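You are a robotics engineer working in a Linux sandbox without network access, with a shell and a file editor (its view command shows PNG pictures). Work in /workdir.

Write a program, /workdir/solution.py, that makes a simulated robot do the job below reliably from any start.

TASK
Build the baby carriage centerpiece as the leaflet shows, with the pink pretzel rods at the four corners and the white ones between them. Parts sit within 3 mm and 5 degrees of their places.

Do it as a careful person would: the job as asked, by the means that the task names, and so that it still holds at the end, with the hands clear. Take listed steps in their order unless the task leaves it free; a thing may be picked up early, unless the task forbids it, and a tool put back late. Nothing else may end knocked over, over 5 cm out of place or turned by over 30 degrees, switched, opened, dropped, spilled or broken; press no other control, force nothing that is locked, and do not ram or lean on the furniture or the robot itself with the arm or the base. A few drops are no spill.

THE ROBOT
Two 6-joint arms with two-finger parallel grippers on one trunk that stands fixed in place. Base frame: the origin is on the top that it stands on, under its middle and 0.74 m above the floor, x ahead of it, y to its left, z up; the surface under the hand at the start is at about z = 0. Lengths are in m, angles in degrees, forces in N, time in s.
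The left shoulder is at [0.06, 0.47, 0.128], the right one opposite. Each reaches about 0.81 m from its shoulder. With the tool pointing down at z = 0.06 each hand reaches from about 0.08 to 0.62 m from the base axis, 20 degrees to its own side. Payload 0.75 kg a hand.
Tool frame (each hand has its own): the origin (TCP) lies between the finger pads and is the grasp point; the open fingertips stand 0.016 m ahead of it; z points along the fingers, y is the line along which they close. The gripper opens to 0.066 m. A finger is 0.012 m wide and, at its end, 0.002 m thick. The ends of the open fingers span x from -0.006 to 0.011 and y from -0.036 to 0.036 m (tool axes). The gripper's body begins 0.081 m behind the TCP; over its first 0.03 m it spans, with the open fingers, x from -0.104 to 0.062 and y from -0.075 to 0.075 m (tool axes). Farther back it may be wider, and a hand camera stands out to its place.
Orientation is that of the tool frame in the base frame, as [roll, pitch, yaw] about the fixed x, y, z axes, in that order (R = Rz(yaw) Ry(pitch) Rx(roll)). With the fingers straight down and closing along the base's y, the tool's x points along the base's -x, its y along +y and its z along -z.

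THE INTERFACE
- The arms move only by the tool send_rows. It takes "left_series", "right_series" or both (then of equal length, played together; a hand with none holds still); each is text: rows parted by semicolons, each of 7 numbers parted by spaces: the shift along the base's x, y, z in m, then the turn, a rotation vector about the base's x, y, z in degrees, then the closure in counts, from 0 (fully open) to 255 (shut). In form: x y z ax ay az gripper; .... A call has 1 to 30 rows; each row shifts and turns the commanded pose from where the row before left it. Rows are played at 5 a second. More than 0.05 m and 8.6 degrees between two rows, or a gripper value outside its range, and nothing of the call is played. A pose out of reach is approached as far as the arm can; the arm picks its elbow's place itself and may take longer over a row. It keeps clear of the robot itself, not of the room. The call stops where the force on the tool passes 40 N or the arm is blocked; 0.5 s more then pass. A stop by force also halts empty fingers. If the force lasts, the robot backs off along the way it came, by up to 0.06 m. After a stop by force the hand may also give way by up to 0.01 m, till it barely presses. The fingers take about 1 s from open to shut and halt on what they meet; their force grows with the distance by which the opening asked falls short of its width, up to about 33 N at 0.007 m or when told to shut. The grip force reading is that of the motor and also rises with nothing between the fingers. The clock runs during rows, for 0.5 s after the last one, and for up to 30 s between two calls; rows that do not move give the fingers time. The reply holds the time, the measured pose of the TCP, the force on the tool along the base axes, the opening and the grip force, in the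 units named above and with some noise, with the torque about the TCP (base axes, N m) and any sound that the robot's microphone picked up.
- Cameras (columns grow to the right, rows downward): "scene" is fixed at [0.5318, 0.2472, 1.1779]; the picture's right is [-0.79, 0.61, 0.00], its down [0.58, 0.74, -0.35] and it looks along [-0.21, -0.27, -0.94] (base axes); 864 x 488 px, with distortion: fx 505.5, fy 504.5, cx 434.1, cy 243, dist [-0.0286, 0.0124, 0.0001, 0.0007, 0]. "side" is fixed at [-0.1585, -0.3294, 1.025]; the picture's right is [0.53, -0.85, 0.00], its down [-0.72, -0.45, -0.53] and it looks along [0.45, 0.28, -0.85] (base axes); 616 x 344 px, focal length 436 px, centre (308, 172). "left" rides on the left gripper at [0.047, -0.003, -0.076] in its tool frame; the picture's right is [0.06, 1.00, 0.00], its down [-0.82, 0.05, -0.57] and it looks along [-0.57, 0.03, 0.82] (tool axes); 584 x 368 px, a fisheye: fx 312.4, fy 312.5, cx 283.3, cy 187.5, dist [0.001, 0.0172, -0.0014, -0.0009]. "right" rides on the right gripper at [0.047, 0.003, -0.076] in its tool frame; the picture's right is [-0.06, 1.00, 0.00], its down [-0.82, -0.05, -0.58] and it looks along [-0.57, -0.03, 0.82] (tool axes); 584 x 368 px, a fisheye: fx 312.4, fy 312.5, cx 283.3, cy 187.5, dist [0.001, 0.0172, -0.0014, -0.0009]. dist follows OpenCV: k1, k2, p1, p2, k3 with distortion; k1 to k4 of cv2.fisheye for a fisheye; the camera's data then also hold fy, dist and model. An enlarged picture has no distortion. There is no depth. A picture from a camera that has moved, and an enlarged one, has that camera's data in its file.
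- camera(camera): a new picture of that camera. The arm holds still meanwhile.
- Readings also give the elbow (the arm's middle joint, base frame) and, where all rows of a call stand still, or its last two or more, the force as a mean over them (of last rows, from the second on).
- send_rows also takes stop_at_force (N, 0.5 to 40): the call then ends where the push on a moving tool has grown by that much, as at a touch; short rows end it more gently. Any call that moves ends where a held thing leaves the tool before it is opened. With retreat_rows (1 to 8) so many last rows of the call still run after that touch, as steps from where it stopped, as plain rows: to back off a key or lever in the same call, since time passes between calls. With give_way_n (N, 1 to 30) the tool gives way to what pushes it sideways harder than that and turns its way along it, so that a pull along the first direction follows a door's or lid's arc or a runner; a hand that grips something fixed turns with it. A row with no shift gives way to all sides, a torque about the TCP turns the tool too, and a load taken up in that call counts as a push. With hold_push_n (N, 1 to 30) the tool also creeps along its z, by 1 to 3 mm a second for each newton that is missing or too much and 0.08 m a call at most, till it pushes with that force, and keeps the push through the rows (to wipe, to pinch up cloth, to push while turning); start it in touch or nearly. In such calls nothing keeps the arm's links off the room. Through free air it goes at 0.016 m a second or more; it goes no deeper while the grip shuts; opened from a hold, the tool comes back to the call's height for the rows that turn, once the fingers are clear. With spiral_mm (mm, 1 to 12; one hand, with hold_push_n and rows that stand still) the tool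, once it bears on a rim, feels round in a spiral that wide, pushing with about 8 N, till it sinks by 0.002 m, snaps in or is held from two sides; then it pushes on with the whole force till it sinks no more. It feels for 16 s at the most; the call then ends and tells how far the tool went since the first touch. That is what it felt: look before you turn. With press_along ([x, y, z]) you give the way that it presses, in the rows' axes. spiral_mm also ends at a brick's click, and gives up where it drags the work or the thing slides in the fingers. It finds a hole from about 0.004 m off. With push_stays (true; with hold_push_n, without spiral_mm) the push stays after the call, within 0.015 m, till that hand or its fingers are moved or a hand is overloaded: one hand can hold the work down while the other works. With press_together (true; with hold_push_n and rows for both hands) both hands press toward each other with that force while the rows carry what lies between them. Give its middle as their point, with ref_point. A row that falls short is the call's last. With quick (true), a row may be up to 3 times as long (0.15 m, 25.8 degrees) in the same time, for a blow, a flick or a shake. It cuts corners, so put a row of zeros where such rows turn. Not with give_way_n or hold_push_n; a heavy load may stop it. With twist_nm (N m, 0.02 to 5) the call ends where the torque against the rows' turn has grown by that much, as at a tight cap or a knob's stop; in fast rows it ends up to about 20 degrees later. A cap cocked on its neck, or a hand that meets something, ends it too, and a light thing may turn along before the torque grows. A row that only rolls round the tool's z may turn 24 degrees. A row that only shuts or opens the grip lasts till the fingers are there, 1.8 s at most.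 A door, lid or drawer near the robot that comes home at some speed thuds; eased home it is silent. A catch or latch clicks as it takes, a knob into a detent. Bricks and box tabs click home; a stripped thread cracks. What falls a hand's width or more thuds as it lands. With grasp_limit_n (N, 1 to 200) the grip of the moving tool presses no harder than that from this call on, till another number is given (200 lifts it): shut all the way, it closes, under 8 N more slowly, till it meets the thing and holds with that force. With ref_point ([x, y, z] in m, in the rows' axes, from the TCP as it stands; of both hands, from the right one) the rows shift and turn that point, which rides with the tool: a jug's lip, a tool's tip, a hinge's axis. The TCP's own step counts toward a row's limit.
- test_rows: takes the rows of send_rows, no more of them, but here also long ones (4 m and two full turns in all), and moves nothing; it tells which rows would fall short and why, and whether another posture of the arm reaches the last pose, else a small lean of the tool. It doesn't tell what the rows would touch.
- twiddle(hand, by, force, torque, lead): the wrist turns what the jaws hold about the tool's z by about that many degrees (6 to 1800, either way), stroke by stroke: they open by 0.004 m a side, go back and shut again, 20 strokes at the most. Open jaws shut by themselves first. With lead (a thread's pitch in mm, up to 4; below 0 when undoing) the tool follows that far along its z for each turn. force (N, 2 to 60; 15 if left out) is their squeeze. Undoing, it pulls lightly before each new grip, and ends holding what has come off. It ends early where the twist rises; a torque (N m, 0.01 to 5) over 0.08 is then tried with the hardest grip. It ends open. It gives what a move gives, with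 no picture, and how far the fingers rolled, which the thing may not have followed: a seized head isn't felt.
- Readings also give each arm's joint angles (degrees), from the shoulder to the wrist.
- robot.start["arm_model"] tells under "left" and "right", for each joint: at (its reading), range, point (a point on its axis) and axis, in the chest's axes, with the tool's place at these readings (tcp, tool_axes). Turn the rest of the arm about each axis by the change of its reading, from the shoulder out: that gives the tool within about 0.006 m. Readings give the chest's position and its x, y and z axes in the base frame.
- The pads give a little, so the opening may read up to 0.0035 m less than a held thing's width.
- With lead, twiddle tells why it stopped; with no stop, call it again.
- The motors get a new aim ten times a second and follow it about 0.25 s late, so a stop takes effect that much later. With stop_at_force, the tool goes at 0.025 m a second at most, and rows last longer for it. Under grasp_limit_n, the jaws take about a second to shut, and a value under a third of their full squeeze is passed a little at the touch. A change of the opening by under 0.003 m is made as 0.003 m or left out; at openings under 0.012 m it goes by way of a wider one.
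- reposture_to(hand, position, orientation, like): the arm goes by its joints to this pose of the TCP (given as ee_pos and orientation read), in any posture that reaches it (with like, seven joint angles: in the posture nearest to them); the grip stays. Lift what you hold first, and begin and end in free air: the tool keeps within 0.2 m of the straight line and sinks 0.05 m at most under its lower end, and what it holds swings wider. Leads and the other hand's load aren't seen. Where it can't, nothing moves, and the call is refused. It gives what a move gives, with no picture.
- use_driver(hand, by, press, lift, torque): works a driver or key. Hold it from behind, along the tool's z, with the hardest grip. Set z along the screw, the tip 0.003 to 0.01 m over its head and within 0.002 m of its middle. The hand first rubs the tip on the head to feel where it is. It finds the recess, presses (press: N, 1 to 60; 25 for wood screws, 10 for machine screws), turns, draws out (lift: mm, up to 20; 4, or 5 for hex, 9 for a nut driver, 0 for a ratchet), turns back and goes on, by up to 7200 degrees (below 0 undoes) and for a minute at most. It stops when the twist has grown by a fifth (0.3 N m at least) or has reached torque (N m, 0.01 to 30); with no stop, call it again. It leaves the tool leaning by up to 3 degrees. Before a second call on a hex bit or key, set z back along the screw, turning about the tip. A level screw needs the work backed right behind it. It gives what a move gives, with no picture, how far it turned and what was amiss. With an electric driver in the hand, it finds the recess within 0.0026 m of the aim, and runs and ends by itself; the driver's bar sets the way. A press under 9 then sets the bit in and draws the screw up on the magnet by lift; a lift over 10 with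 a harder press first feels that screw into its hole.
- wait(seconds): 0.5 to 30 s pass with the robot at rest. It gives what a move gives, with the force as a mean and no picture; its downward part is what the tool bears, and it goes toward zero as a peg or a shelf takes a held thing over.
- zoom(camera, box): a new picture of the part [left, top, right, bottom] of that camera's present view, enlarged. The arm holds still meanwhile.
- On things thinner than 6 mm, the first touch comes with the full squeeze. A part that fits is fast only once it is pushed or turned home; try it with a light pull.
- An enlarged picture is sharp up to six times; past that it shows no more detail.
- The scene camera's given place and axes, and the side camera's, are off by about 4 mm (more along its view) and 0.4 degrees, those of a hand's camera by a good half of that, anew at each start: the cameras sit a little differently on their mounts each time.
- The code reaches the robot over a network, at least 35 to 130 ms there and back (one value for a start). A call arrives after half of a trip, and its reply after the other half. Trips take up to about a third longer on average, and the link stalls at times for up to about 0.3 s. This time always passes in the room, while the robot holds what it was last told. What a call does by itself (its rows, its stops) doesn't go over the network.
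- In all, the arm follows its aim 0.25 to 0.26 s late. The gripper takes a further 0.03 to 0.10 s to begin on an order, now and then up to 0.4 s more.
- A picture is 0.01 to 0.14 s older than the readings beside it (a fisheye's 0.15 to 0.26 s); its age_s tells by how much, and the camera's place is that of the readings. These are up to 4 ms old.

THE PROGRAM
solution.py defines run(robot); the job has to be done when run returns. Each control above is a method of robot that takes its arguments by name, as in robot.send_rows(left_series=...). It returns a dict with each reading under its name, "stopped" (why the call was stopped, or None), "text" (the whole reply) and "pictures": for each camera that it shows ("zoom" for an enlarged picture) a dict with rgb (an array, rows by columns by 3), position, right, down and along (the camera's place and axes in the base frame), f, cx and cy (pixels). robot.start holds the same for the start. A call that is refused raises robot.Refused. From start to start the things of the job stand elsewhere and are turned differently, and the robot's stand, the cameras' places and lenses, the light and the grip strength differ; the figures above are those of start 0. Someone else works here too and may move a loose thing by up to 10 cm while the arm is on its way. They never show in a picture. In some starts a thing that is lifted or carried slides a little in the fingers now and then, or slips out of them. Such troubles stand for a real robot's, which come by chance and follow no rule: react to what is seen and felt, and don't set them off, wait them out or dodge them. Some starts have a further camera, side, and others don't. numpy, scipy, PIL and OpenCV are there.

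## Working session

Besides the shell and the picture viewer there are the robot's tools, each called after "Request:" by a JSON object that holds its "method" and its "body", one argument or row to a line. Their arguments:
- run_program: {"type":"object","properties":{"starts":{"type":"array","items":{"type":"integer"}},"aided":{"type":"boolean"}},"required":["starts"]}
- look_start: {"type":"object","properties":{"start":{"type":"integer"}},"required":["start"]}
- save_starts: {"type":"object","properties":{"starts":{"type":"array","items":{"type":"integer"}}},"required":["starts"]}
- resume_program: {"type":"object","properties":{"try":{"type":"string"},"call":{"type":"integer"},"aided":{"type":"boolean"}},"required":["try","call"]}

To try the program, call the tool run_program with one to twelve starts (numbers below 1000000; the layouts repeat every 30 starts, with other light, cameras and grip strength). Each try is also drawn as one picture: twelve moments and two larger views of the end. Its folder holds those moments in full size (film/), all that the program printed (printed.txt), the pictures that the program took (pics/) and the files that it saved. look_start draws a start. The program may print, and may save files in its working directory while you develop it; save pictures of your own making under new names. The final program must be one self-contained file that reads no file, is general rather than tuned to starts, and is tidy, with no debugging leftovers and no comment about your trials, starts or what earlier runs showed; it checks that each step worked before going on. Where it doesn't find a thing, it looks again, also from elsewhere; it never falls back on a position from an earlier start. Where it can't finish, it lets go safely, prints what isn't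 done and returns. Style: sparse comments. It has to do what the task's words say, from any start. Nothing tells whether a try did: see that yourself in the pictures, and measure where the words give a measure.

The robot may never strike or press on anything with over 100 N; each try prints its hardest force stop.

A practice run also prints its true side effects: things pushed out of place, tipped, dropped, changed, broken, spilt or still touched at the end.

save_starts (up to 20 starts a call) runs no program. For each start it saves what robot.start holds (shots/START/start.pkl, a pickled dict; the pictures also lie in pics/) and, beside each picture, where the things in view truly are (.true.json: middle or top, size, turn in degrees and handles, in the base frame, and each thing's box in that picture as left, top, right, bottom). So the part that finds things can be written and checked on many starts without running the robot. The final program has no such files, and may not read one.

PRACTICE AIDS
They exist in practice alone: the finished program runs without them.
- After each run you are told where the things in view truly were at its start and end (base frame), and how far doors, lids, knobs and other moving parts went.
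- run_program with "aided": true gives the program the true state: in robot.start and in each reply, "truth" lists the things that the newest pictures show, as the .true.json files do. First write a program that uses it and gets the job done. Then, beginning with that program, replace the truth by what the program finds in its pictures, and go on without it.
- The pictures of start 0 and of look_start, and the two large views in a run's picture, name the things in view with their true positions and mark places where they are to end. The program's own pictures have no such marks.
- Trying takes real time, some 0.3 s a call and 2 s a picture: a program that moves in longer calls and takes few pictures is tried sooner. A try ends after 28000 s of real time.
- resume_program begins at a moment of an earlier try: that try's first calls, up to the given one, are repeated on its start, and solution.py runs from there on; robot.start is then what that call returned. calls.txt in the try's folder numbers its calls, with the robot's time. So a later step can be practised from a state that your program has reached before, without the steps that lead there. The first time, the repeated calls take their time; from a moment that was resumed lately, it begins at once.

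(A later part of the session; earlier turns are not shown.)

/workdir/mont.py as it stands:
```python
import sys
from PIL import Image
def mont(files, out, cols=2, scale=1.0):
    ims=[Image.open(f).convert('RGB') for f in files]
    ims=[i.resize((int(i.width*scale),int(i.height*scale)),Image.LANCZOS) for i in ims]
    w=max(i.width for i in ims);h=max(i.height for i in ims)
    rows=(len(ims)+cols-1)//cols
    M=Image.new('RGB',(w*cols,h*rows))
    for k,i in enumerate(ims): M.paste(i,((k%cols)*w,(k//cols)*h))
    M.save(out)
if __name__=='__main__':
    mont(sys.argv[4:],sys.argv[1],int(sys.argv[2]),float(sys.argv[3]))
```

```bash
cd /workdir && cat src/b_vision.py dev.py calib.py tmp/shapes.py tmp/exphead.py tmp/hy0.py
```

```text
# ---------------------------------------------------------------- pictures

class View:
    """A picture and its camera; T is the camera's pose in whatever frame the caller works in."""

    def __init__(self, pic):
        self.rgb = np.asarray(pic['rgb'])
        u, _, vt = np.linalg.svd(np.c_[pic['right'], pic['down'], pic['along']])
        self.T = pose(pic['position'], u @ vt)
        self.f = float(pic['f'])
        self.focal = np.array([self.f, pic.get('fy', self.f)])
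        self.centre = np.array([pic['cx'], pic['cy']]) - 0.5
        self.lens, self.dist = pic.get('model'), pic.get('dist')
        self.size = np.array(self.rgb.shape[1::-1])
        self.slopes = {}

    def pixels(self, P):
        C = (np.asarray(P, float).reshape(-1, 3) - self.T[:3, 3]) @ self.T[:3, :3]
        xy = C[:, :2] / np.maximum(C[:, 2:], 1e-4)
        r2 = (xy ** 2).sum(1, keepdims=True)
        if self.lens == 'fisheye':
            xy = xy * fisheye_gain(r2, self.dist)
        elif self.lens:
            k1, k2, p1, p2, k3 = self.dist
            r2 = np.minimum(r2, 2.0)
            x, y = xy[:, :1], xy[:, 1:]
            xy = xy * (1 + r2 * (k1 + r2 * (k2 + r2 * k3))) + np.c_[
                2 * p1 * x * y + p2 * (r2 + 2 * x * x), p1 * (r2 + 2 * y * y) + 2 * p2 * x * y]
        return xy * self.focal + self.centre

    def inside(self, uv, margin=0):
        return ((uv > margin) & (uv < self.size - 1 - margin)).all(-1)

    def slope(self, blur):
        """Colour gradients, in units of what a faint edge gives."""
        if blur not in self.slopes:
            c = np.log(cv2.GaussianBlur(self.rgb.astype(np.float32), (0, 0), blur) + 24)
            c = c @ np.float32([[0.33, 1.6, 0.7], [0.34, -1.6, 0.7], [0.33, 0, -1.4]]) * np.float32(blur + 0.5)
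            self.slopes[blur] = [cv2.Sobel(c, -1, i, 1 - i, ksize=3, scale=1 / (8 * 0.016)) for i in (1, 0)]
        return self.slopes[blur]


def fisheye_gain(r2, dist):
    r = np.sqrt(r2) + 1e-9
    t = np.arctan(r)
    return t * (1 + sum(k * t ** (2 * i + 2) for i, k in enumerate(dist))) / r


def sample(image, uv):
    uv = np.asarray(uv, np.float32)
    flat_uv = uv.reshape(-1, 2)
    padded = np.zeros((-(-len(flat_uv) // 1024) * 1024, 2), np.float32)
    padded[:len(flat_uv)] = flat_uv
    got = cv2.remap(image, padded.reshape(-1, 1024, 2), None, cv2.INTER_LINEAR, borderMode=cv2.BORDER_CONSTANT)
    return got.reshape(len(padded), -1)[:len(flat_uv)].reshape(uv.shape[:-1] + image.shape[2:])


# ---------------------------------------------------------------- solids

WOOD, DOWEL, WHITE, PINK, TEAL, DARK, BOARD, CRUST, COATING, ROBOT = range(1, 11)


class Shape:
    """A union of convex solids, with the lines at which it may show an edge."""

    def __init__(self):
        self.hulls, self.tubes, self.lines, self.outlines = [], [], [], []

    def prism(self, corners, z0, z1, paint, T=np.eye(4), weight=1.0, creases=True):
        c = np.asarray(corners, float)
        d = np.roll(c, -1, 0) - c
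        if (c[:, 0] * d[:, 1] - c[:, 1] * d[:, 0]).sum() < 0:
            return self.prism(c[::-1], z0, z1, paint, T, weight, creases)
        low, high = (apply(T, np.c_[c, np.full(len(c), z)]) for z in (z0, z1))
        normals = np.r_[unit(np.c_[d[:, 1], -d[:, 0], np.zeros(len(c))]), [-EZ, EZ]] @ T[:3, :3].T
        self.hulls.append((normals, (normals * np.r_[low, low[:1], high[:1]]).sum(1), paint, np.r_[low, high]))
        if weight:
            for a, b in [(low, np.roll(low, -1, 0)), (high, np.roll(high, -1, 0))] + [(low, high)] * creases:
                self.lines += [(p, q, weight) for p, q in zip(a, b)]
        return self

    def box(self, x, y, z, paint, T=np.eye(4), weight=1.0):
        return self.prism([(x[0], y[0]), (x[1], y[0]), (x[1], y[1]), (x[0], y[1])], min(z), max(z), paint, T, weight)

    def ring(self, centre, axis, r, weight=1.0):
        u = unit(np.cross(axis, EX if abs(axis[0]) < 0.9 else EY))
        a = np.linspace(0, 2 * np.pi, 25 if r < 0.01 else 61)[:, None]
        r = r * (1 + a[1, 0] ** 2 / 12)
        p = np.asarray(centre) + r * (np.cos(a) * u + np.sin(a) * np.cross(axis, u))
        self.lines += [(s, e, weight) for s, e in zip(p, p[1:])]
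        return self

    def tube(self, a, b, r, paint, weight=1.0, rings=(1, 1), r_end=None):
        a, b, r_end = np.asarray(a, float), np.asarray(b, float), r if r_end is None else r_end
        self.tubes.append((a, b, r, r_end, paint))
        if weight:
            self.outlines.append((a, b, r, r_end, weight))
        for end, radius, shown in zip((a, b), (r, r_end), rings):
            if shown and weight:
                self.ring(end, unit(b - a), radius, weight * shown)
        return self

    def hole(self, centre, axis, r, weight=1.0):
        centre = np.asarray(centre, float)
        self.tubes.append((centre - 2e-5 * axis, centre + 2e-5 * axis, r, r, DARK))
        return self.ring(centre, axis, r, weight)

    def add(self, other, T=np.eye(4), weight=1.0):
        R = T[:3, :3]
        self.hulls += [(n @ R.T, d + n @ R.T @ T[:3, 3], p, apply(T, c)) for n, d, p, c in other.hulls]
        self.tubes += [(apply(T, a), apply(T, b), r, e, p) for a, b, r, e, p in other.tubes]
        if weight:
            self.lines += [(apply(T, a), apply(T, b), w * weight) for a, b, w in other.lines]
            self.outlines += [(apply(T, a), apply(T, b), r, e, w * weight) for a, b, r, e, w in other.outlines]
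        return self

    def corners(self):
        pts = [c for _, _, _, c in self.hulls]
        for a, b, r, e, _ in self.tubes:
            pad = max(r, e) * np.sqrt(np.maximum(1 - unit(b - a) ** 2, 0))
            pts.append([a - pad, a + pad, b - pad, b + pad])
        return np.concatenate(pts)

    def cast(self, eye, D):
        """Nearest hit of the unit rays D from eye: distance, paint and normal."""
        best, paint, normal = np.full(len(D), np.inf), np.zeros(len(D), int), np.zeros((len(D), 3))

        def near(centre, radius):
            c = centre - eye
            along = D @ c
            return np.flatnonzero((c @ c - along ** 2 < radius ** 2) & (along > -radius))

        def take(rows, hit, t, n, p):
            hit &= (t > 1e-4) & (t < best[rows])
            best[rows[hit]], paint[rows[hit]], normal[rows[hit]] = t[hit], p, n[hit]

        with np.errstate(all='ignore'):
            for n, d, p, c in self.hulls:
                mid = c.mean(0)
                rows = near(mid, np.linalg.norm(c - mid, axis=1).max() * 1.01)
                if len(rows):
                    rate = D[rows] @ n.T
                    t = (d - n @ eye) / rate
                    enter = np.where(rate < 0, t, -np.inf)
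                    t0 = enter.max(1)
                    take(rows, t0 <= np.where(rate >= 0, t, np.inf).min(1), t0, n[enter.argmax(1)], p)
            for a, b, r0, r1, p in self.tubes:
                length = np.linalg.norm(b - a)
                rows = near((a + b) / 2, np.hypot(length / 2, max(r0, r1)) * 1.01)
                if not len(rows):
                    continue
                k, o, d = (b - a) / length, eye - a, D[rows]
                oz, dz, taper = o @ k, d @ k, (r1 - r0) / length
                op, dp, ro = o - oz * k, d - dz[:, None] * k, r0 + taper * (o @ k)
                A, B = (dp ** 2).sum(1) - (taper * dz) ** 2, dp @ op - ro * taper * dz
                t = (-B - np.sqrt(B * B - A * (op @ op - ro * ro))) / A
                z = oz + t * dz
                take(rows, (z >= 0) & (z <= length), t, unit(unit(op + t[:, None] * dp) - taper * k), p)
                for z, r, sign in ((0, r0, -1), (length, r1, 1)):
                    t = (z - oz) / dz
                    hit = (((op + t[:, None] * dp) ** 2).sum(1) <= r * r) & (sign * dz < 0)
                    take(rows, hit, t, np.tile(sign * k, (len(rows), 1)), p)
        return best, paint, normal

    def edge_points(self, eye, pitch):
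        """Points on all lines and outlines, about pitch radians apart as seen from eye."""
        lines = list(self.lines)
        for a, b, r0, r1, w in self.outlines:
            length = np.linalg.norm(b - a)
            k = (b - a) / length
            z = (eye - a) @ k
            out = eye - a - z * k
            c = (r0 + (r1 - r0) / length * z) / max(np.linalg.norm(out), 1e-9)
            if abs(c) < 1:
                for sign in (1, -1):
                    n = c * unit(out) + sign * np.sqrt(1 - c * c) * np.cross(k, unit(out))
                    lines.append((a + r0 * n, b + r1 * n, w))
        A, B, W = (np.array(x) for x in zip(*lines))
        span = np.linalg.norm(unit(A - eye) - unit(B - eye), axis=1) / pitch
        marks = np.r_[0, np.cumsum(span)]
        at = np.arange(0.5, marks[-1])
        i = np.searchsorted(marks, at) - 1
        return A[i] + ((at - marks[i]) / span[i])[:, None] * (B - A)[i], unit(B - A)[i], W[i]


def cast_all(things, eye, D):
    best, paint, normal = np.full(len(D), np.inf), np.zeros(len(D), int), np.zeros((len(D), 3))
    for shape, T in things:
        t, p, n = shape.cast(apply(inv(T), eye), D @ T[:3, :3])
        hit = t < best
        best[hit], paint[hit], normal[hit] = t[hit], p[hit], n[hit] @ T[:3, :3].T
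    return best, paint, normal


# ---------------------------------------------------------------- fitting shapes to edges

class Edges:
    """The visible edge points of a shape in one view."""

    def __init__(self, shape, T, view, others=(), step=5.0):
        eye = view.T[:3, 3]
        P, along, weight = shape.edge_points(apply(inv(T), eye), step / view.f)
        keep = view.inside(view.pixels(apply(T, P)), 4) & ((apply(T, P) - eye) @ view.T[:3, 2] > 0.01)
        P, along, weight = P[keep], along[keep], weight[keep]
        depth = np.linalg.norm(apply(T, P) - eye, axis=1)
        ray = unit(apply(T, P) - eye)
        across = unit(np.cross(ray, along @ T[:3, :3].T))
        n, lean = len(P), max(0.8 / view.f, 0.0004)
        t, paint, normal = cast_all([(shape, T), *others], eye, unit(np.r_[ray + lean * across, ray - lean * across]))
        t, paint, normal = t.reshape(2, n), paint.reshape(2, n), normal.reshape(2, n, 3)
        slack = 0.0006 + depth * lean / np.maximum(np.abs((normal * ray).sum(2)), 0.08) * 1.5
        jump = np.abs(np.minimum(t[0], 9) - np.minimum(t[1], 9)) > slack.sum(0) + 0.002
        crease = (normal[0] * normal[1]).sum(1) < 0.8
        keep = (t > depth - slack).all(0) & (t < depth + slack).any(0) & (paint != ROBOT).all(0)
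        keep &= (paint[0] != paint[1]) | jump | crease
        self.view, self.P, self.along, self.paint = view, P[keep], along[keep], paint[:, keep]
        self.across, self.depth = across[keep], depth[keep]
        self.weight = (weight * np.where(paint[0] != paint[1], 1.0, 0.6))[keep]
        self.place(T)

    def place(self, T):
        W = apply(T, self.P)
        self.uv = self.view.pixels(W)
        tangent = unit(self.view.pixels(W + 1e-4 * self.along @ T[:3, :3].T) - self.uv)
        self.normal = np.c_[-tangent[:, 1], tangent[:, 0]]
        self.normal *= np.sign(((self.view.pixels(W + 1e-4 * self.across) - self.uv) * self.normal).sum(1))[:, None]
        g = np.stack([((self.view.pixels(W + 1e-5 * T[:3, k]) - self.uv) * self.normal).sum(1) for k in range(3)], 1) / 1e-5
        self.J = np.c_[g, np.cross(self.P, g)]

    def strength(self, uv, blur, normal=None):
        """Edge strength across the model's edges at the pixels uv (points by places by 2)."""
        n = (self.normal if normal is None else normal)[:, None, None, :].astype(np.float32)
        gx, gy = (sample(g, uv) for g in self.view.slope(blur))
        across, along = gx * n[..., 0] + gy * n[..., 1], gx * n[..., 1] - gy * n[..., 0]
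        g = np.sqrt(np.maximum((across ** 2).sum(2) - 3 * (along ** 2).sum(2), 0))
        return g * (1 - 0.9 * (np.einsum('ijk,ik->ij', across, CONTRAST[self.paint[0], self.paint[1]]) < 0))

    def peaks(self, reach, blur):
        """Offsets in pixels and merits of the best few edges along each point's normal."""
        stride = max(1.0, blur / 1.5)
        d = np.arange(-np.ceil(reach / stride) - 1, np.ceil(reach / stride) + 2) * stride
        g = self.strength(self.uv[:, None] + d[None, :, None] * self.normal[:, None], blur)
        a, b, c = g[:, :-2], g[:, 1:-1], g[:, 2:]
        merit = np.where((b > a) & (b >= c), b * b / (b * b + 1), 0)
        offset = d[1:-1] + stride * 0.5 * (a - c) / np.minimum(a - 2 * b + c, -1e-6)
        top = np.argsort(-merit - 1e-3 * b * (merit > 0), axis=1)[:, :4]
        return np.take_along_axis(offset, top, 1), np.take_along_axis(merit, top, 1)


def contrast_table():
    """For each pair of paints, the colour direction (light, red, yellow) in which the first exceeds the second."""
    table = np.zeros((11, 11, 3), np.float32)
    rules = [(TEAL, (0, WOOD, DOWEL, WHITE, PINK, BOARD), (0, -1, 0)), (PINK, (WOOD, DOWEL, BOARD), (0, 0.5, -1)),
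             (PINK, (WHITE,), (0, 1, 0)), (PINK, (0,), (0, 1, -1)), (WHITE, (0, DARK, BOARD), (1, 0, -0.3)),
             (WHITE, (DOWEL, CRUST, WOOD), (0, -0.3, -1)), (BOARD, (DARK,), (1, 0, 0)), (WOOD, (DOWEL,), (0, -1, 0))]
    for a, others, direction in rules:
        for b in others:
            table[a, b], table[b, a] = direction, np.negative(direction)
    return table


CONTRAST = contrast_table()


class Fit:
    """A shape's pose, refined on the edges in some views; cov is that of the start pose, in the shape's frame."""

    def __init__(self, shape, T, views, cov, others=(), reach=2 * MM, mean=None):
        self.T, mean = T, T if mean is None else mean
        prior = np.linalg.inv(cov)
        self.cov, self.support, self.count = cov, 0.0, 0
        for stage, part in enumerate((1.0, 0.45, 0.2, 0.0, 0.0)):
            if stage in (0, 2, 4):
                self.edges = [e for e in (Edges(shape, self.T, v, others) for v in views) if len(e.P) > 3]
            if not self.edges:
                return
            found = []
            for e in self.edges:
                e.place(self.T)
                px = max(2.5, part * reach * e.view.f / np.median(e.depth))
                found.append((*e.peaks(px * 1.3, 1.0 if px < 12 else 2.0), np.full(len(e.P), px)))
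            offset, merit, px = (np.concatenate(x) for x in zip(*found))
            J, weight = (np.concatenate([getattr(e, k) for e in self.edges]) for k in ('J', 'weight'))
            x, drift = np.zeros(6), untwist(inv(mean) @ self.T)
            for width in (0.6, 0.45, 0.35, 0.28, 0.28):
                sigma = (px * width)[:, None]
                vote = merit * np.exp(-0.5 * ((offset - (J @ x)[:, None]) / sigma) ** 2)
                total = vote.sum(1)
                w = weight * total / (total + 0.25) / (sigma[:, 0] ** 2 * 4)
                H = J.T @ (J * w[:, None]) + prior
                x = np.linalg.solve(H, J.T @ (w * (vote * offset).sum(1) / (total + 1e-9)) - prior @ drift)
            self.T = self.T @ twist(x)
        self.miss = np.take_along_axis(offset - (J @ x)[:, None], vote.argmax(1)[:, None], 1)[:, 0]
        self.hit = (merit * np.exp(-0.5 * (offset - (J @ x)[:, None]) ** 2 / 1.2 ** 2)).max(1)
        self.cov, self.count = np.linalg.inv(H), len(J)
        self.support = float((self.hit * weight).sum() / weight.sum())


def spread(*sigmas):
    """Covariance from three sigmas in mm and three in degrees."""
    return np.diag((np.array(sigmas, float) * np.r_[[MM] * 3, [DEG] * 3]) ** 2)


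def shift_search(shape, T, view, reach, others=(), count=1):
    """The poses, turned about the camera by up to reach pixels, at which most of the edges are found."""
    e = Edges(shape, T, view, others, step=9.0)
    if len(e.P) < 8:
        return []
    stride = max(1.5, reach / 16)
    grid = np.arange(-reach, reach + 0.1, stride)
    d = np.stack(np.meshgrid(grid, grid), -1).reshape(-1, 2)
    rows = np.linspace(0, len(e.P) - 1, min(len(e.P), 300)).astype(int)
    e.paint, normal = e.paint[:, rows], e.normal[rows]
    g = e.strength(e.uv[rows, None] + d[None], float(np.clip(round(stride * 0.7), 1, 4)), normal) ** 2
    score = (e.weight[rows] @ (g / (g + 2))).reshape(len(grid), -1)
    tops = np.flatnonzero(score == ndimage.maximum_filter(score, 3))
    centre, eye = apply(T, e.P.mean(0)), view.T[:3, 3]
    axes = view.T[:3, :2].T
    rate = np.stack([view.pixels(centre + np.cross(a, centre - eye) * 1e-4)[0] - view.pixels(centre)[0] for a in axes], 1) / 1e-4
    best = tops[np.argsort(-score.flat[tops])[:count]]
    return [pose(eye) @ pose(R=rot(np.linalg.solve(rate, d[k]) @ axes)) @ pose(-eye) @ T for k in best]
import sys, json, glob, pickle, os
sys.path.insert(0,'/workdir')
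import plt
from PIL import Image
def load_src(files=None):
    fs=sorted(glob.glob('/workdir/src/*.py')) if files is None else [glob.glob(f'/workdir/src/{f}_*.py')[0] for f in files]
    g={}
    for f in fs: exec(compile(open(f).read(),f,'exec'),g)
    return g
globals().update({k:v for k,v in load_src().items() if not k.startswith('__')})
np.set_printoptions(precision=2,suppress=True,linewidth=220)
def lv(path):
    path=path.replace('.png','')
    d=json.load(open(path+'.json'));d['rgb']=np.array(Image.open(path+'.png').convert('RGB'))
    return View(d)
def pic(run,n): return lv(glob.glob(f'/workdir/runs/{run}/pics/{n:03d}_*.png')[0])
def draw(view,things,scale=1.0,others=(),step=4,crop=None):
    im=cv2.resize(view.rgb[:,:,::-1].copy(),None,fx=scale,fy=scale,interpolation=cv2.INTER_CUBIC)
    for k,(sh,T) in enumerate(things):
        if not (sh.lines or sh.outlines): continue
        e=Edges(sh,T,view,[t for j,t in enumerate(things) if j!=k]+list(others),step=step/scale)
        for p in e.uv: cv2.circle(im,tuple(int(v) for v in ((p+0.5)*scale-0.5)*16),14,[(255,0,0),(0,200,0),(0,0,255),(255,0,255),(0,255,255)][k%5],-1,cv2.LINE_AA,4)
    if crop: im=im[int(crop[1]*scale):int(crop[3]*scale),int(crop[0]*scale):int(crop[2]*scale)]
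    return im
def back(view,uv,z=None,plane=None):
    xy=(np.atleast_2d(uv)-view.centre)/view.focal
    D=np.c_[xy,np.ones(len(xy))]@view.T[:3,:3].T;o=view.T[:3,3]
    n,d=(EZ,z) if plane is None else plane
    return o+D*((d-o@n)/(D@n))[:,None]
def rectify(view,T,x,y,res):
    X,Y=np.meshgrid(np.arange(x[0],x[1],res),np.arange(y[1],y[0],-res))
    uv=view.pixels(apply(T,np.c_[X.ravel(),Y.ravel(),np.zeros(X.size)])).reshape(X.shape+(2,)).astype(np.float32)
    return cv2.remap(view.rgb[:,:,::-1].copy(),uv,None,cv2.INTER_CUBIC)
def grid(im,x,y,res,step=0.01):
    im=im.copy();ov=im.copy()
    for v in np.arange(np.ceil(x[0]/step),x[1]/step):
        u=int(round((v*step-x[0])/res));cv2.line(ov,(u,0),(u,im.shape[0]),(255,0,0));cv2.putText(im,f'{v*step*1000:.0f}',(u+1,10),0,0.33,(0,255,255))
    for v in np.arange(np.ceil(y[0]/step),y[1]/step):
        u=int(round((y[1]-v*step)/res));cv2.line(ov,(0,u),(im.shape[1],u),(255,0,0));cv2.putText(im,f'{v*step*1000:.0f}',(0,u-1),0,0.33,(0,255,255))
    return cv2.addWeighted(im,0.75,ov,0.25,0)
def show(T): return f'[{T[0,3]*1000:.1f} {T[1,3]*1000:.1f} {T[2,3]*1000:.1f}] rpy {Rotation.from_matrix(T[:3,:3]).as_euler("xyz",degrees=True)}'
from dev import *
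def all_lines(shape,eye):
    lines=[(a,b) for a,b,w in shape.lines]
    for a,b,r0,r1,w in shape.outlines:
        L=np.linalg.norm(b-a);k=(b-a)/L;z=(eye-a)@k;out=eye-a-z*k
        c=np.clip((r0+(r1-r0)/L*z)/max(np.linalg.norm(out),1e-9),-.999,.999)
        for s in(1,-1):
            n=c*unit(out)+s*np.sqrt(1-c*c)*np.cross(k,unit(out));lines.append((a+r0*n,b+r1*n))
    return np.array([l[0] for l in lines]),np.array([l[1] for l in lines])
def bundle(make,par,free,groups,iters=(4,3,2,1.5,1.2,1.0),sig=1.0,verbose=True):
    """groups: list of dict(T, views, others, cov). par in mm."""
    par=dict(par);p0=dict(par);nf=len(free)
    for px in iters:
        sh=make(par);shp=[make({**par,k:par[k]+0.05}) for k in free]
        N=nf+6*len(groups);H=np.zeros((N,N));b=np.zeros(N);tot=0;hit=0
        for gi,g in enumerate(groups):
            sl=slice(nf+6*gi,nf+6*gi+6)
            H[sl,sl]+=np.linalg.inv(g.get('cov',spread(10,10,10,5,5,5)))
            for v in g['views']:
                e=Edges(sh,g['T'],v,g.get('others',()),step=3)
                if len(e.P)<4: continue
                eye=apply(inv(g['T']),v.T[:3,3]);A,B=all_lines(sh,eye)
                d=B-A;fr=np.clip(((e.P[:,None]-A)*d).sum(2)/((d*d).sum(1)+1e-15),0,1)
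                dist=np.linalg.norm(A+fr[...,None]*d-e.P[:,None],axis=2)+1e-4*(1-np.abs(e.along@unit(d).T));i=dist.argmin(1);fr=fr[np.arange(len(i)),i][:,None]
                Js=np.zeros((len(i),N))
                for k,s2 in enumerate(shp):
                    A2,B2=all_lines(s2,eye);Js[:,k]=(((A2-A)[i]*(1-fr)+(B2-B)[i]*fr)*e.J[:,:3]).sum(1)/0.05
                Js[:,sl]=e.J
                o,m=e.peaks(px*2.5,1.0);vote=m*np.exp(-.5*(o/px)**2);t=vote.sum(1);w=t/(t+.25)
                r=(vote*o).sum(1)/(t+1e-9)
                H+=Js.T@(Js*w[:,None]);b+=Js.T@(w*r);tot+=len(w);hit+=w.sum()/0.8
        H[:nf,:nf]+=np.eye(nf)/sig**2;b[:nf]-=np.array([par[k]-p0[k] for k in free])/sig**2
        x=np.linalg.solve(H,b)
        for k,n in enumerate(free): par[n]+=x[k]
        for gi,g in enumerate(groups): g['T']=g['T']@twist(x[nf+6*gi:nf+6*gi+6])
    sd=np.sqrt(np.diag(np.linalg.inv(H)))
    if verbose: print(f'support {hit/tot:.2f}',' '.join(f'{n}={par[n]:.2f}({sd[k]:.2f})' for k,n in enumerate(free)))
    return par
def acquire(sh,T,views,reach=40,others=(),cov=spread(6,6,6,4,4,4),count=4,r=4*MM):
    best=None
    for T1 in shift_search(sh,T,views[0],reach,others,count):
        f=Fit(sh,T1,views[:1],cov,others,reach=r)
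        if len(views)>1: f=Fit(sh,f.T,views,cov,others,reach=1.5*MM)
        if best is None or f.support>best.support: best=f
    return best
def m(*a): return np.array(a,float)*MM
from calib import *
DK=dict(L=100,W=52,H=24,cx=89,cy=42,cr=4,hy=20,hx=89,hr=3.9,r0=-18,r1=20,r2=58,ry=34,rr=6.5,p0=-80,p1=-52,pr=3.5,ph=10,pc=1,bx=20,bl=11,bw=9,bh=52,sl=4.7,sw=2.7)
def deck(p):
    g=type('g',(),{k:v*MM for k,v in p.items()});s=Shape()
    s.box((-g.L,g.L),(-g.W,g.W),(0,g.H),WHITE)
    for y in(1,-1):
        for x in(1,-1): s.hole((x*g.cx,y*g.cy,g.H),EZ,g.cr)
        s.hole((g.hx,y*g.hy,g.H),EZ,g.hr)
    for x in(g.r0,g.r1,g.r2):
        for y in(1,0,-1):
            if y or x!=g.r1: s.hole((x,y*g.ry,g.H),EZ,g.rr)
    for x in(g.p0,g.p1):
        s.tube((x,0,g.H),(x,0,g.H+g.ph-g.pc),g.pr,DOWEL,rings=(1,1)).tube((x,0,g.H+g.ph-g.pc),(x,0,g.H+g.ph),g.pr,DOWEL,rings=(0,1),r_end=g.pr-g.pc)
    s.box((g.bx-g.bl,g.bx+g.bl),(-g.bw,g.bw),(g.H,g.bh),DOWEL)
    s.box((g.bx-g.sl,g.bx+g.sl),(-g.sw,g.sw),(g.bh-1e-4,g.bh+2e-5),DARK)
    return s
CH=dict(L=95,W=48,F=48,F0=42,bl=85,bw=38,px=77,py=30,T=102,sy=39,sw=2.5,sd=82,ex=86,ew=2.5,ed=35,gx=89,gy=42,gr=3.5,gc=1,top=112,ax=56,az=30,ar=4,ay=72,ac=1,cr=8,cy=49)
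def chassis(p):
    g=type('g',(),{k:v*MM for k,v in p.items()});s=Shape()
    s.box((-g.L,g.L),(-g.W,g.W),(g.F0,g.F),WOOD).box((-g.bl,g.bl),(-g.bw,g.bw),(0,g.F0),WOOD)
    for a in(1,-1):
        for b in(1,-1):
            z=(g.F,g.T);B=lambda x,y:s.box((a*x[0],a*x[1]),(b*y[0],b*y[1]),z,WOOD,weight=0)
            y0,y1,x0,x1=g.sy-g.sw,g.sy+g.sw,g.ex-g.ew,g.ex+g.ew
            B((g.px,g.L),(y1,g.W));B((g.sd,g.L),(y0,y1));B((g.px,g.L),(g.ed,y0));B((g.px,x0),(g.py,g.ed));B((x1,g.L),(g.py,g.ed))
            o=np.array([(g.px,g.py),(x0,g.py),(x0,g.ed),(x1,g.ed),(x1,g.py),(g.L,g.py),(g.L,g.W),(g.px,g.W),(g.px,y1),(g.sd,y1),(g.sd,y0),(g.px,y0)])*(a,b)
            for u,v in zip(o,np.roll(o,-1,0)):
                s.lines+=[(np.r_[u,g.T],np.r_[v,g.T],1),(np.r_[u,g.F],np.r_[u,g.T],1)]
            s.tube((a*g.gx,b*g.gy,g.T),(a*g.gx,b*g.gy,g.top-g.gc),g.gr,DOWEL).tube((a*g.gx,b*g.gy,g.top-g.gc),(a*g.gx,b*g.gy,g.top),g.gr,DOWEL,rings=(0,1),r_end=g.gr-g.gc)
            P=lambda y:(a*g.ax,b*y,g.az)
            s.tube(P(g.bw),P(g.cy),g.cr,DOWEL).tube(P(g.cy),P(g.ay-g.ac),g.ar,DOWEL,rings=(0,1)).tube(P(g.ay-g.ac),P(g.ay),g.ar,DOWEL,rings=(0,1),r_end=g.ar-g.ac)
    return s
import pickle, time
def rd(r,s): return pose(r[s+'_ee_pos'],Rotation.from_euler('xyz',r[s+'_orientation'],degrees=True).as_matrix())
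def run(robot):
    log=[]
    try: run2(robot,log)
    finally: pickle.dump(log,open('log.pkl','wb'))
def run2(robot,log):
    cmd={}
    down=tool_pose((0,0,0),-EZ,EY)[:3,:3]
    def rep(s,T):
        r=robot.reposture_to(hand=s,position=list(T[:3,3]),orientation=list(Rotation.from_matrix(T[:3,:3]).as_euler('xyz',degrees=True)))
        cmd[s]=T; log.append(('rep',dict(cmd),{a:b for a,b in r.items() if a!='pictures'}))
    def go(tag,n=1,g=0,**goals):
        for s,T in goals.items():
            d,a=gap(cmd[s],T); n=max(n,int(d/0.04)+1,int(a/(7*DEG))+1)
        kw={}
        for s,G in goals.items():
            rows=[];A=cmd[s]
            for u in np.linspace(0,1,n+1)[1:]:
                T=blend(A,G,u)
                rows.append(' '.join(f'{v:.6f}' for v in np.r_[T[:3,3]-cmd[s][:3,3],rotvec(T[:3,:3]@cmd[s][:3,:3].T)/DEG,g]));cmd[s]=T
            kw[s+'_series']=';'.join(rows)
        r=robot.send_rows(**kw)
        if r['stopped']: print('STOP',tag,r['stopped'])
        log.append((tag,dict(cmd),{a:b for a,b in r.items() if a!='pictures'}))
    rep('left',pose((0.3,0.42,0.3),down)); rep('right',pose((0.3,-0.42,0.3),down))
import sys; sys.path.insert(0,'src');sys.path.insert(0,'.')
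from a_base import *
import pickle,plt
np.set_printoptions(precision=2,suppress=True,linewidth=200)
log=pickle.load(open('runs/005_start0/log.pkl','rb'))
def rd(r,s='right'): return pose(r[s+'_ee_pos'],Rotation.from_euler('xyz',r[s+'_orientation'],degrees=True).as_matrix())
def qread(r,s):
    q=np.array(r[s+'_joint angles'])[[0,1,3,4,5,6]]*DEG*SPIN[s]
    T=rd(r,s);F=fk(s,q)
    e=np.r_[T[:3,3]-F[:3,3],rotvec(T[:3,:3]@F[:3,:3].T)]
    W=np.r_[[1/1e-4]*3,[1/(0.05*DEG)]*3]
    A=np.r_[jacobian(s,q)*W[:,None],np.eye(6)/(0.05*DEG)]
    return q+np.linalg.lstsq(A,np.r_[e*W,np.zeros(6)],rcond=None)[0]
```

View /workdir/start0/pics/000_scene.png

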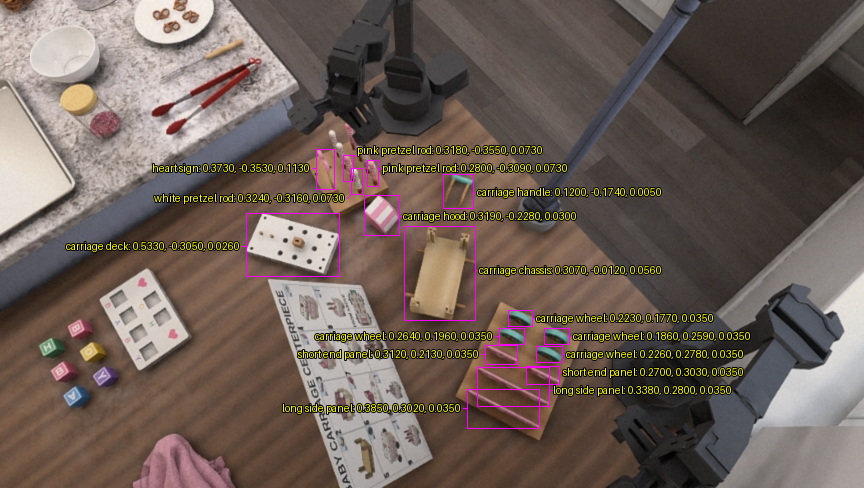

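```bash
cd /workdir && rm -f tmp/a.png && python3 mont.py tmp/a.png 3 0.9 runs/002_start0/pics/00[1-5]_*.png && ls runs/002_start0/pics | head -60 && cat shots/0/pics/*scene*.true.json | head -c 3500
```

```text
000_left.json
000_left.png
000_right.json
000_right.png
000_scene.json
000_scene.png
000_side.json
000_side.png
001_zoom.json
001_zoom.png
002_zoom.json
002_zoom.png
003_zoom.json
003_zoom.png
004_zoom.json
004_zoom.png
005_zoom.json
005_zoom.png
006_zoom.json
006_zoom.png
007_zoom.json
007_zoom.png
008_zoom.json
008_zoom.png
009_zoom.json
009_zoom.png
010_zoom.json
010_zoom.png
011_zoom.json
011_zoom.png
012_zoom.json
012_zoom.png
{"time_s": 0.0, "things": [{"name": "carriage chassis", "centre": [0.307, -0.012, 0.056], "size": [0.19, 0.144, 0.112], "yaw": -140.0, "tilt": 0, "foot_top_z": [0.0, 0.112], "box": [404, 226, 475, 320]}, {"name": "long side panel", "centre": [0.338, 0.28, 0.035], "size": [0.163, 0.004, 0.054], "yaw": -65.0, "tilt": 0, "foot_top_z": [0.008, 0.062], "box": [477, 367, 549, 406]}, {"name": "short end panel", "centre": [0.27, 0.303, 0.035], "size": [0.069, 0.004, 0.054], "yaw": -65.0, "tilt": 0, "foot_top_z": [0.008, 0.062], "box": [526, 366, 559, 384]}, {"name": "long side panel", "centre": [0.385, 0.302, 0.035], "size": [0.163, 0.004, 0.054], "yaw": -65.0, "tilt": 0, "foot_top_z": [0.008, 0.062], "box": [467, 389, 539, 428]}, {"name": "short end panel", "centre": [0.312, 0.213, 0.035], "size": [0.069, 0.004, 0.054], "yaw": -65.0, "tilt": 0, "foot_top_z": [0.008, 0.062], "box": [485, 345, 517, 364]}, {"name": "carriage wheel", "centre": [0.186, 0.259, 0.035], "size": [0.055, 0.012, 0.055], "yaw": -65.0, "tilt": 0, "foot_top_z": [0.008, 0.063], "box": [544, 328, 569, 344]}, {"name": "carriage wheel", "centre": [0.223, 0.177, 0.035], "size":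 [0.055, 0.012, 0.055], "yaw": -65.0, "tilt": 0, "foot_top_z": [0.008, 0.063], "box": [508, 310, 532, 326]}, {"name": "carriage wheel", "centre": [0.226, 0.278, 0.035], "size": [0.055, 0.012, 0.055], "yaw": -65.0, "tilt": 0, "foot_top_z": [0.008, 0.063], "box": [536, 346, 562, 362]}, {"name": "carriage wheel", "centre": [0.264, 0.196, 0.035], "size": [0.055, 0.012, 0.055], "yaw": -65.0, "tilt": 0, "foot_top_z": [0.008, 0.063], "box": [499, 328, 524, 344]}, {"name": "carriage deck", "centre": [0.533, -0.305, 0.026], "size": [0.2, 0.104, 0.052], "yaw": 126.0, "tilt": 0, "foot_top_z": [0.0, 0.052], "box": [246, 213, 339, 276]}, {"name": "carriage hood", "centre": [0.319, -0.228, 0.03], "size": [0.06, 0.058, 0.06], "yaw": -76.0, "tilt": 0, "foot_top_z": [0.0, 0.06], "box": [364, 195, 399, 235]}, {"name": "carriage handle", "centre": [0.12, -0.174, 0.005], "size": [0.034, 0.054, 0.078], "yaw": -150.0, "tilt": 68, "foot_top_z": [-0.025, 0.035], "box": [443, 174, 473, 208]}, {"name": "heart sign", "centre": [0.373, -0.353, 0.113], "size": [0.058, 0.007, 0.17], "yaw": -98.0, "tilt": 1, "foot_top_z": [0.028, 0.198], "box": [316, 149, 334, 189]}, {"name": "pink pretzel rod", "centre": [0.28, -0.309, 0.073], "size": [0.015, 0.015, 0.13], "yaw": -98.0, "tilt": 0, "foot_top_z": [0.008, 0.138], "box": [367, 160, 378, 186]}, {"name": "white pretzel rod", "centre": [0.324, -0.316, 0.073], "size": [0.015, 0.015, 0.13], "yaw": -98.0, "tilt": 0, "foot_top_z": [0.008, 0.138], "box": [351, 168, 362, 194]}, {"name": "pink pretzel rod", "centre": [0.318, -0.355, 0.073], "size": [0.015, 0.015, 0.13], "yaw": -98.0, "tilt": 0, "foot_top_z": [0.008, 0.138], "box": [343, 155, 353, 181]}]}
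```

View /workdir/tmp/a.png

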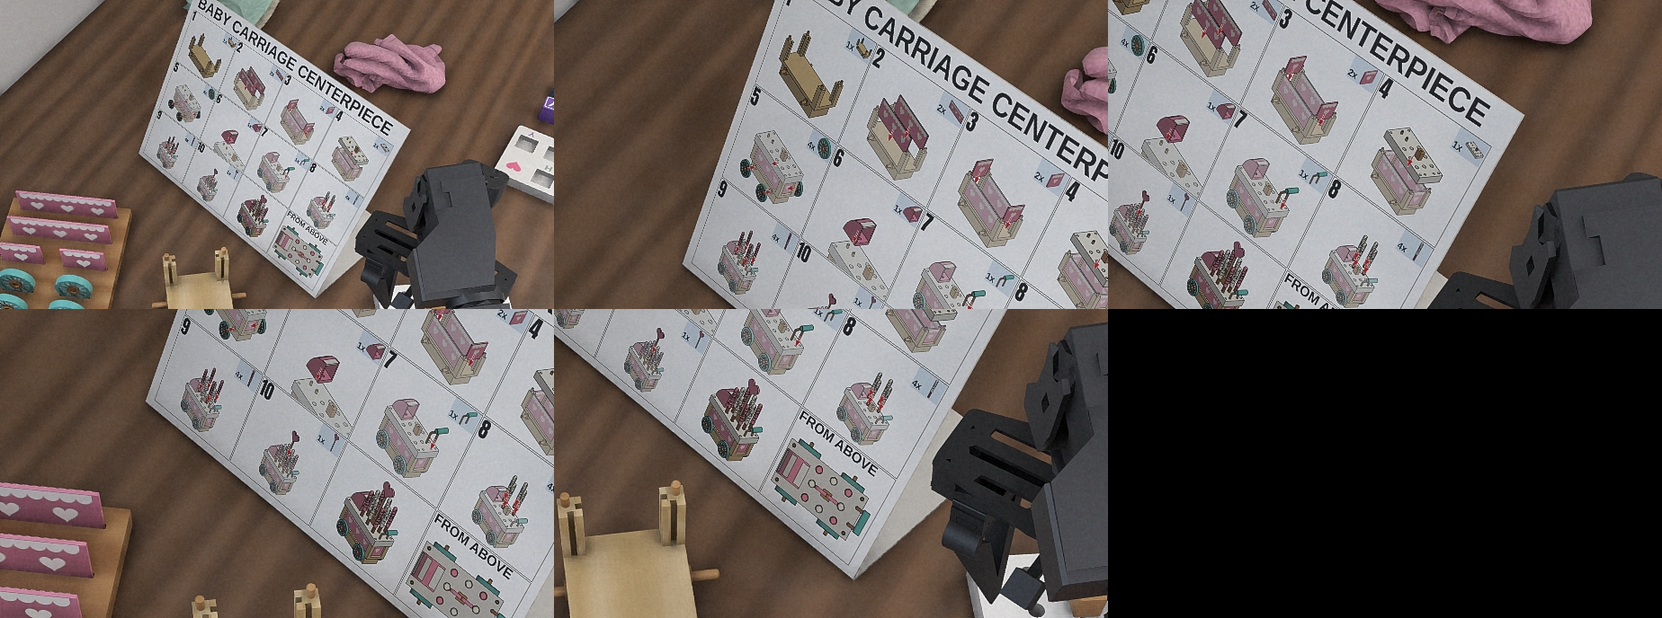

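```bash
cd /workdir && ls runs/005_start0/pics | grep png | tail -48 | tr '\n' ' '; rm -f tmp/a.png; P=runs/005_start0/pics; python3 mont.py tmp/a.png 3 1.0 $P/208_*.png $P/213_*.png $P/214_*.png $P/219_*.png $P/225_*.png $P/226_*.png
```

```text
000_left.png 000_right.png 000_scene.png 000_side.png 184_left.png 185_zoom.png 186_zoom.png 189_left.png 190_zoom.png 191_zoom.png 195_left.png 196_zoom.png 197_zoom.png 200_left.png 201_zoom.png 202_zoom.png 207_left.png 208_zoom.png 209_zoom.png 212_left.png 213_zoom.png 214_zoom.png 218_left.png 219_zoom.png 220_zoom.png 224_right.png 225_zoom.png 226_zoom.png 230_right.png 231_zoom.png 232_zoom.png 236_right.png 237_zoom.png 238_zoom.png 242_right.png 243_zoom.png 244_zoom.png 248_right.png 249_zoom.png 250_zoom.png 255_right.png 256_zoom.png 257_zoom.png 259_right.png 261_right.png 263_right.png 
```

View /workdir/tmp/a.png

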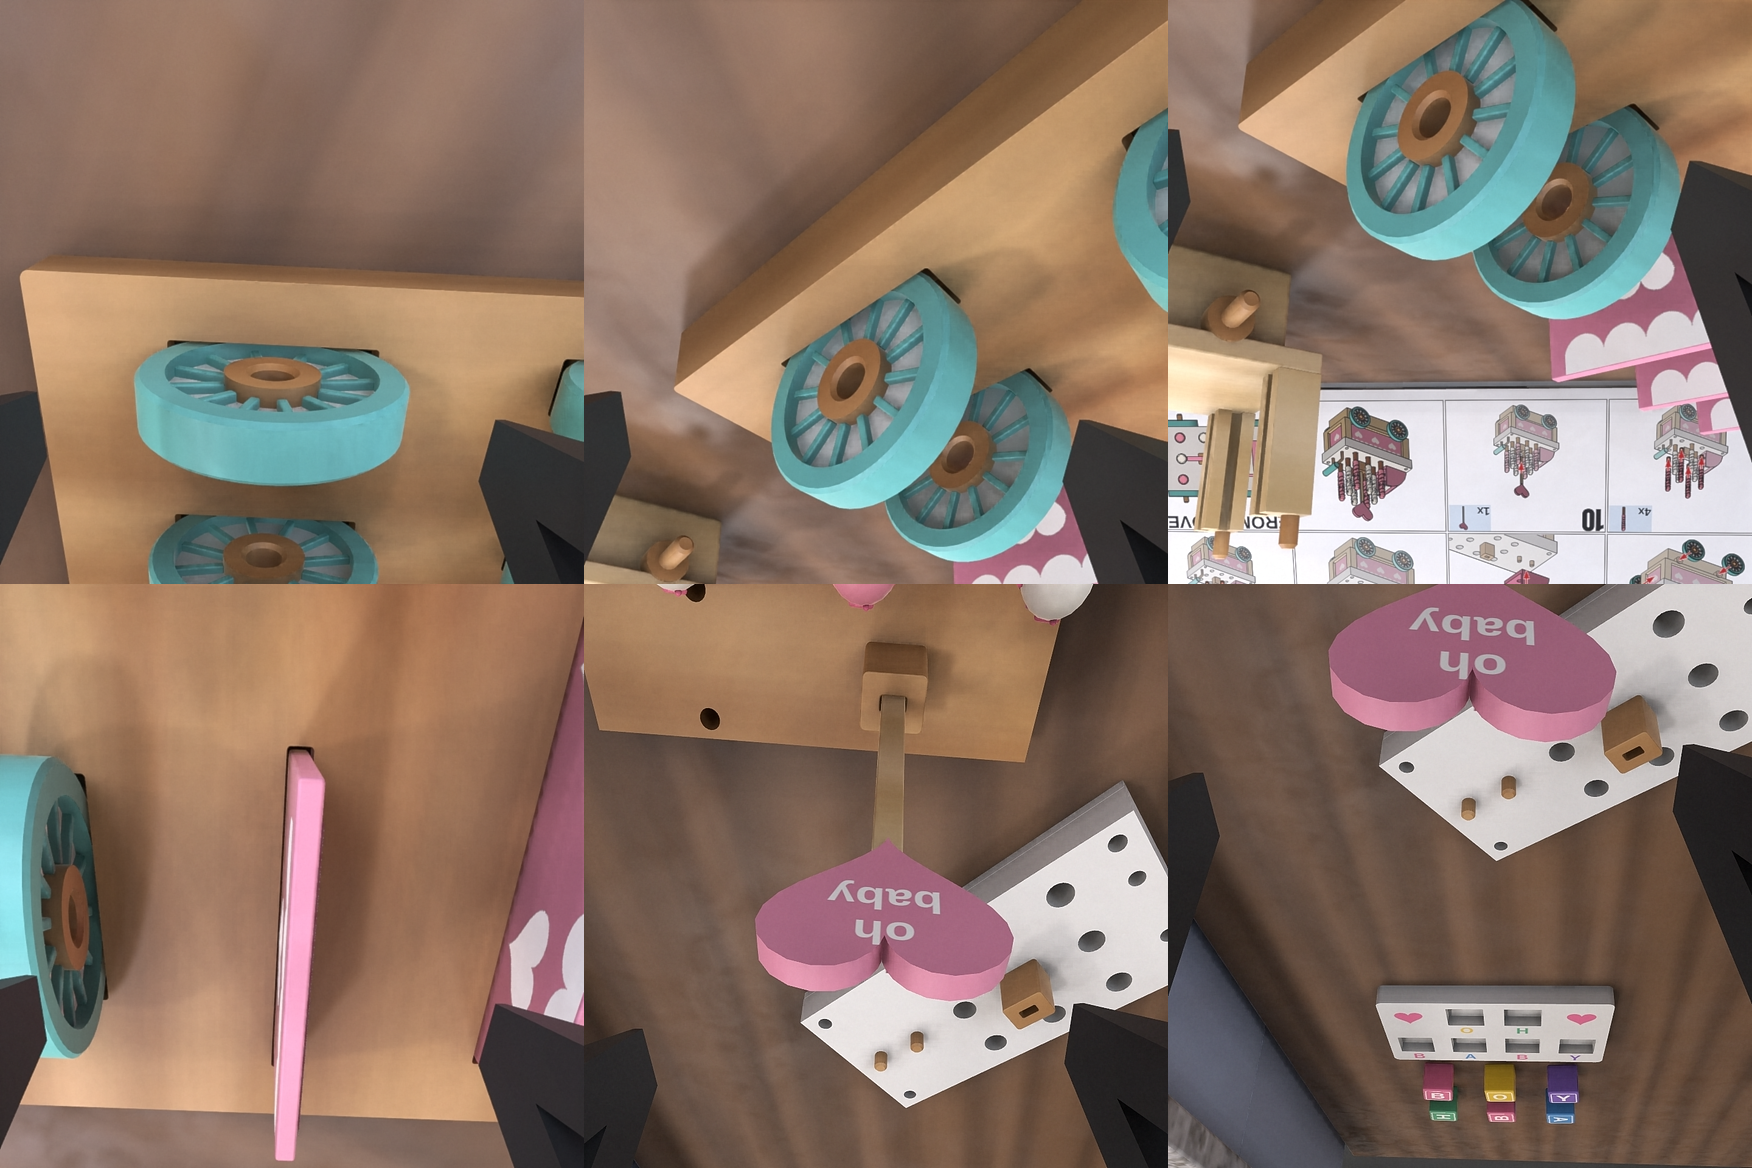

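```bash
cd /workdir && rm -f tmp/a.png; P=runs/005_start0/pics; python3 mont.py tmp/a.png 3 0.9 $P/231_*.png $P/232_*.png $P/249_*.png $P/250_*.png $P/256_*.png $P/243_*.png; rm -f tmp/b.png; python3 mont.py tmp/b.png 2 1.0 runs/002_start0/pics/011_*.png runs/002_start0/pics/012_*.png
```

```text
(no output)
```

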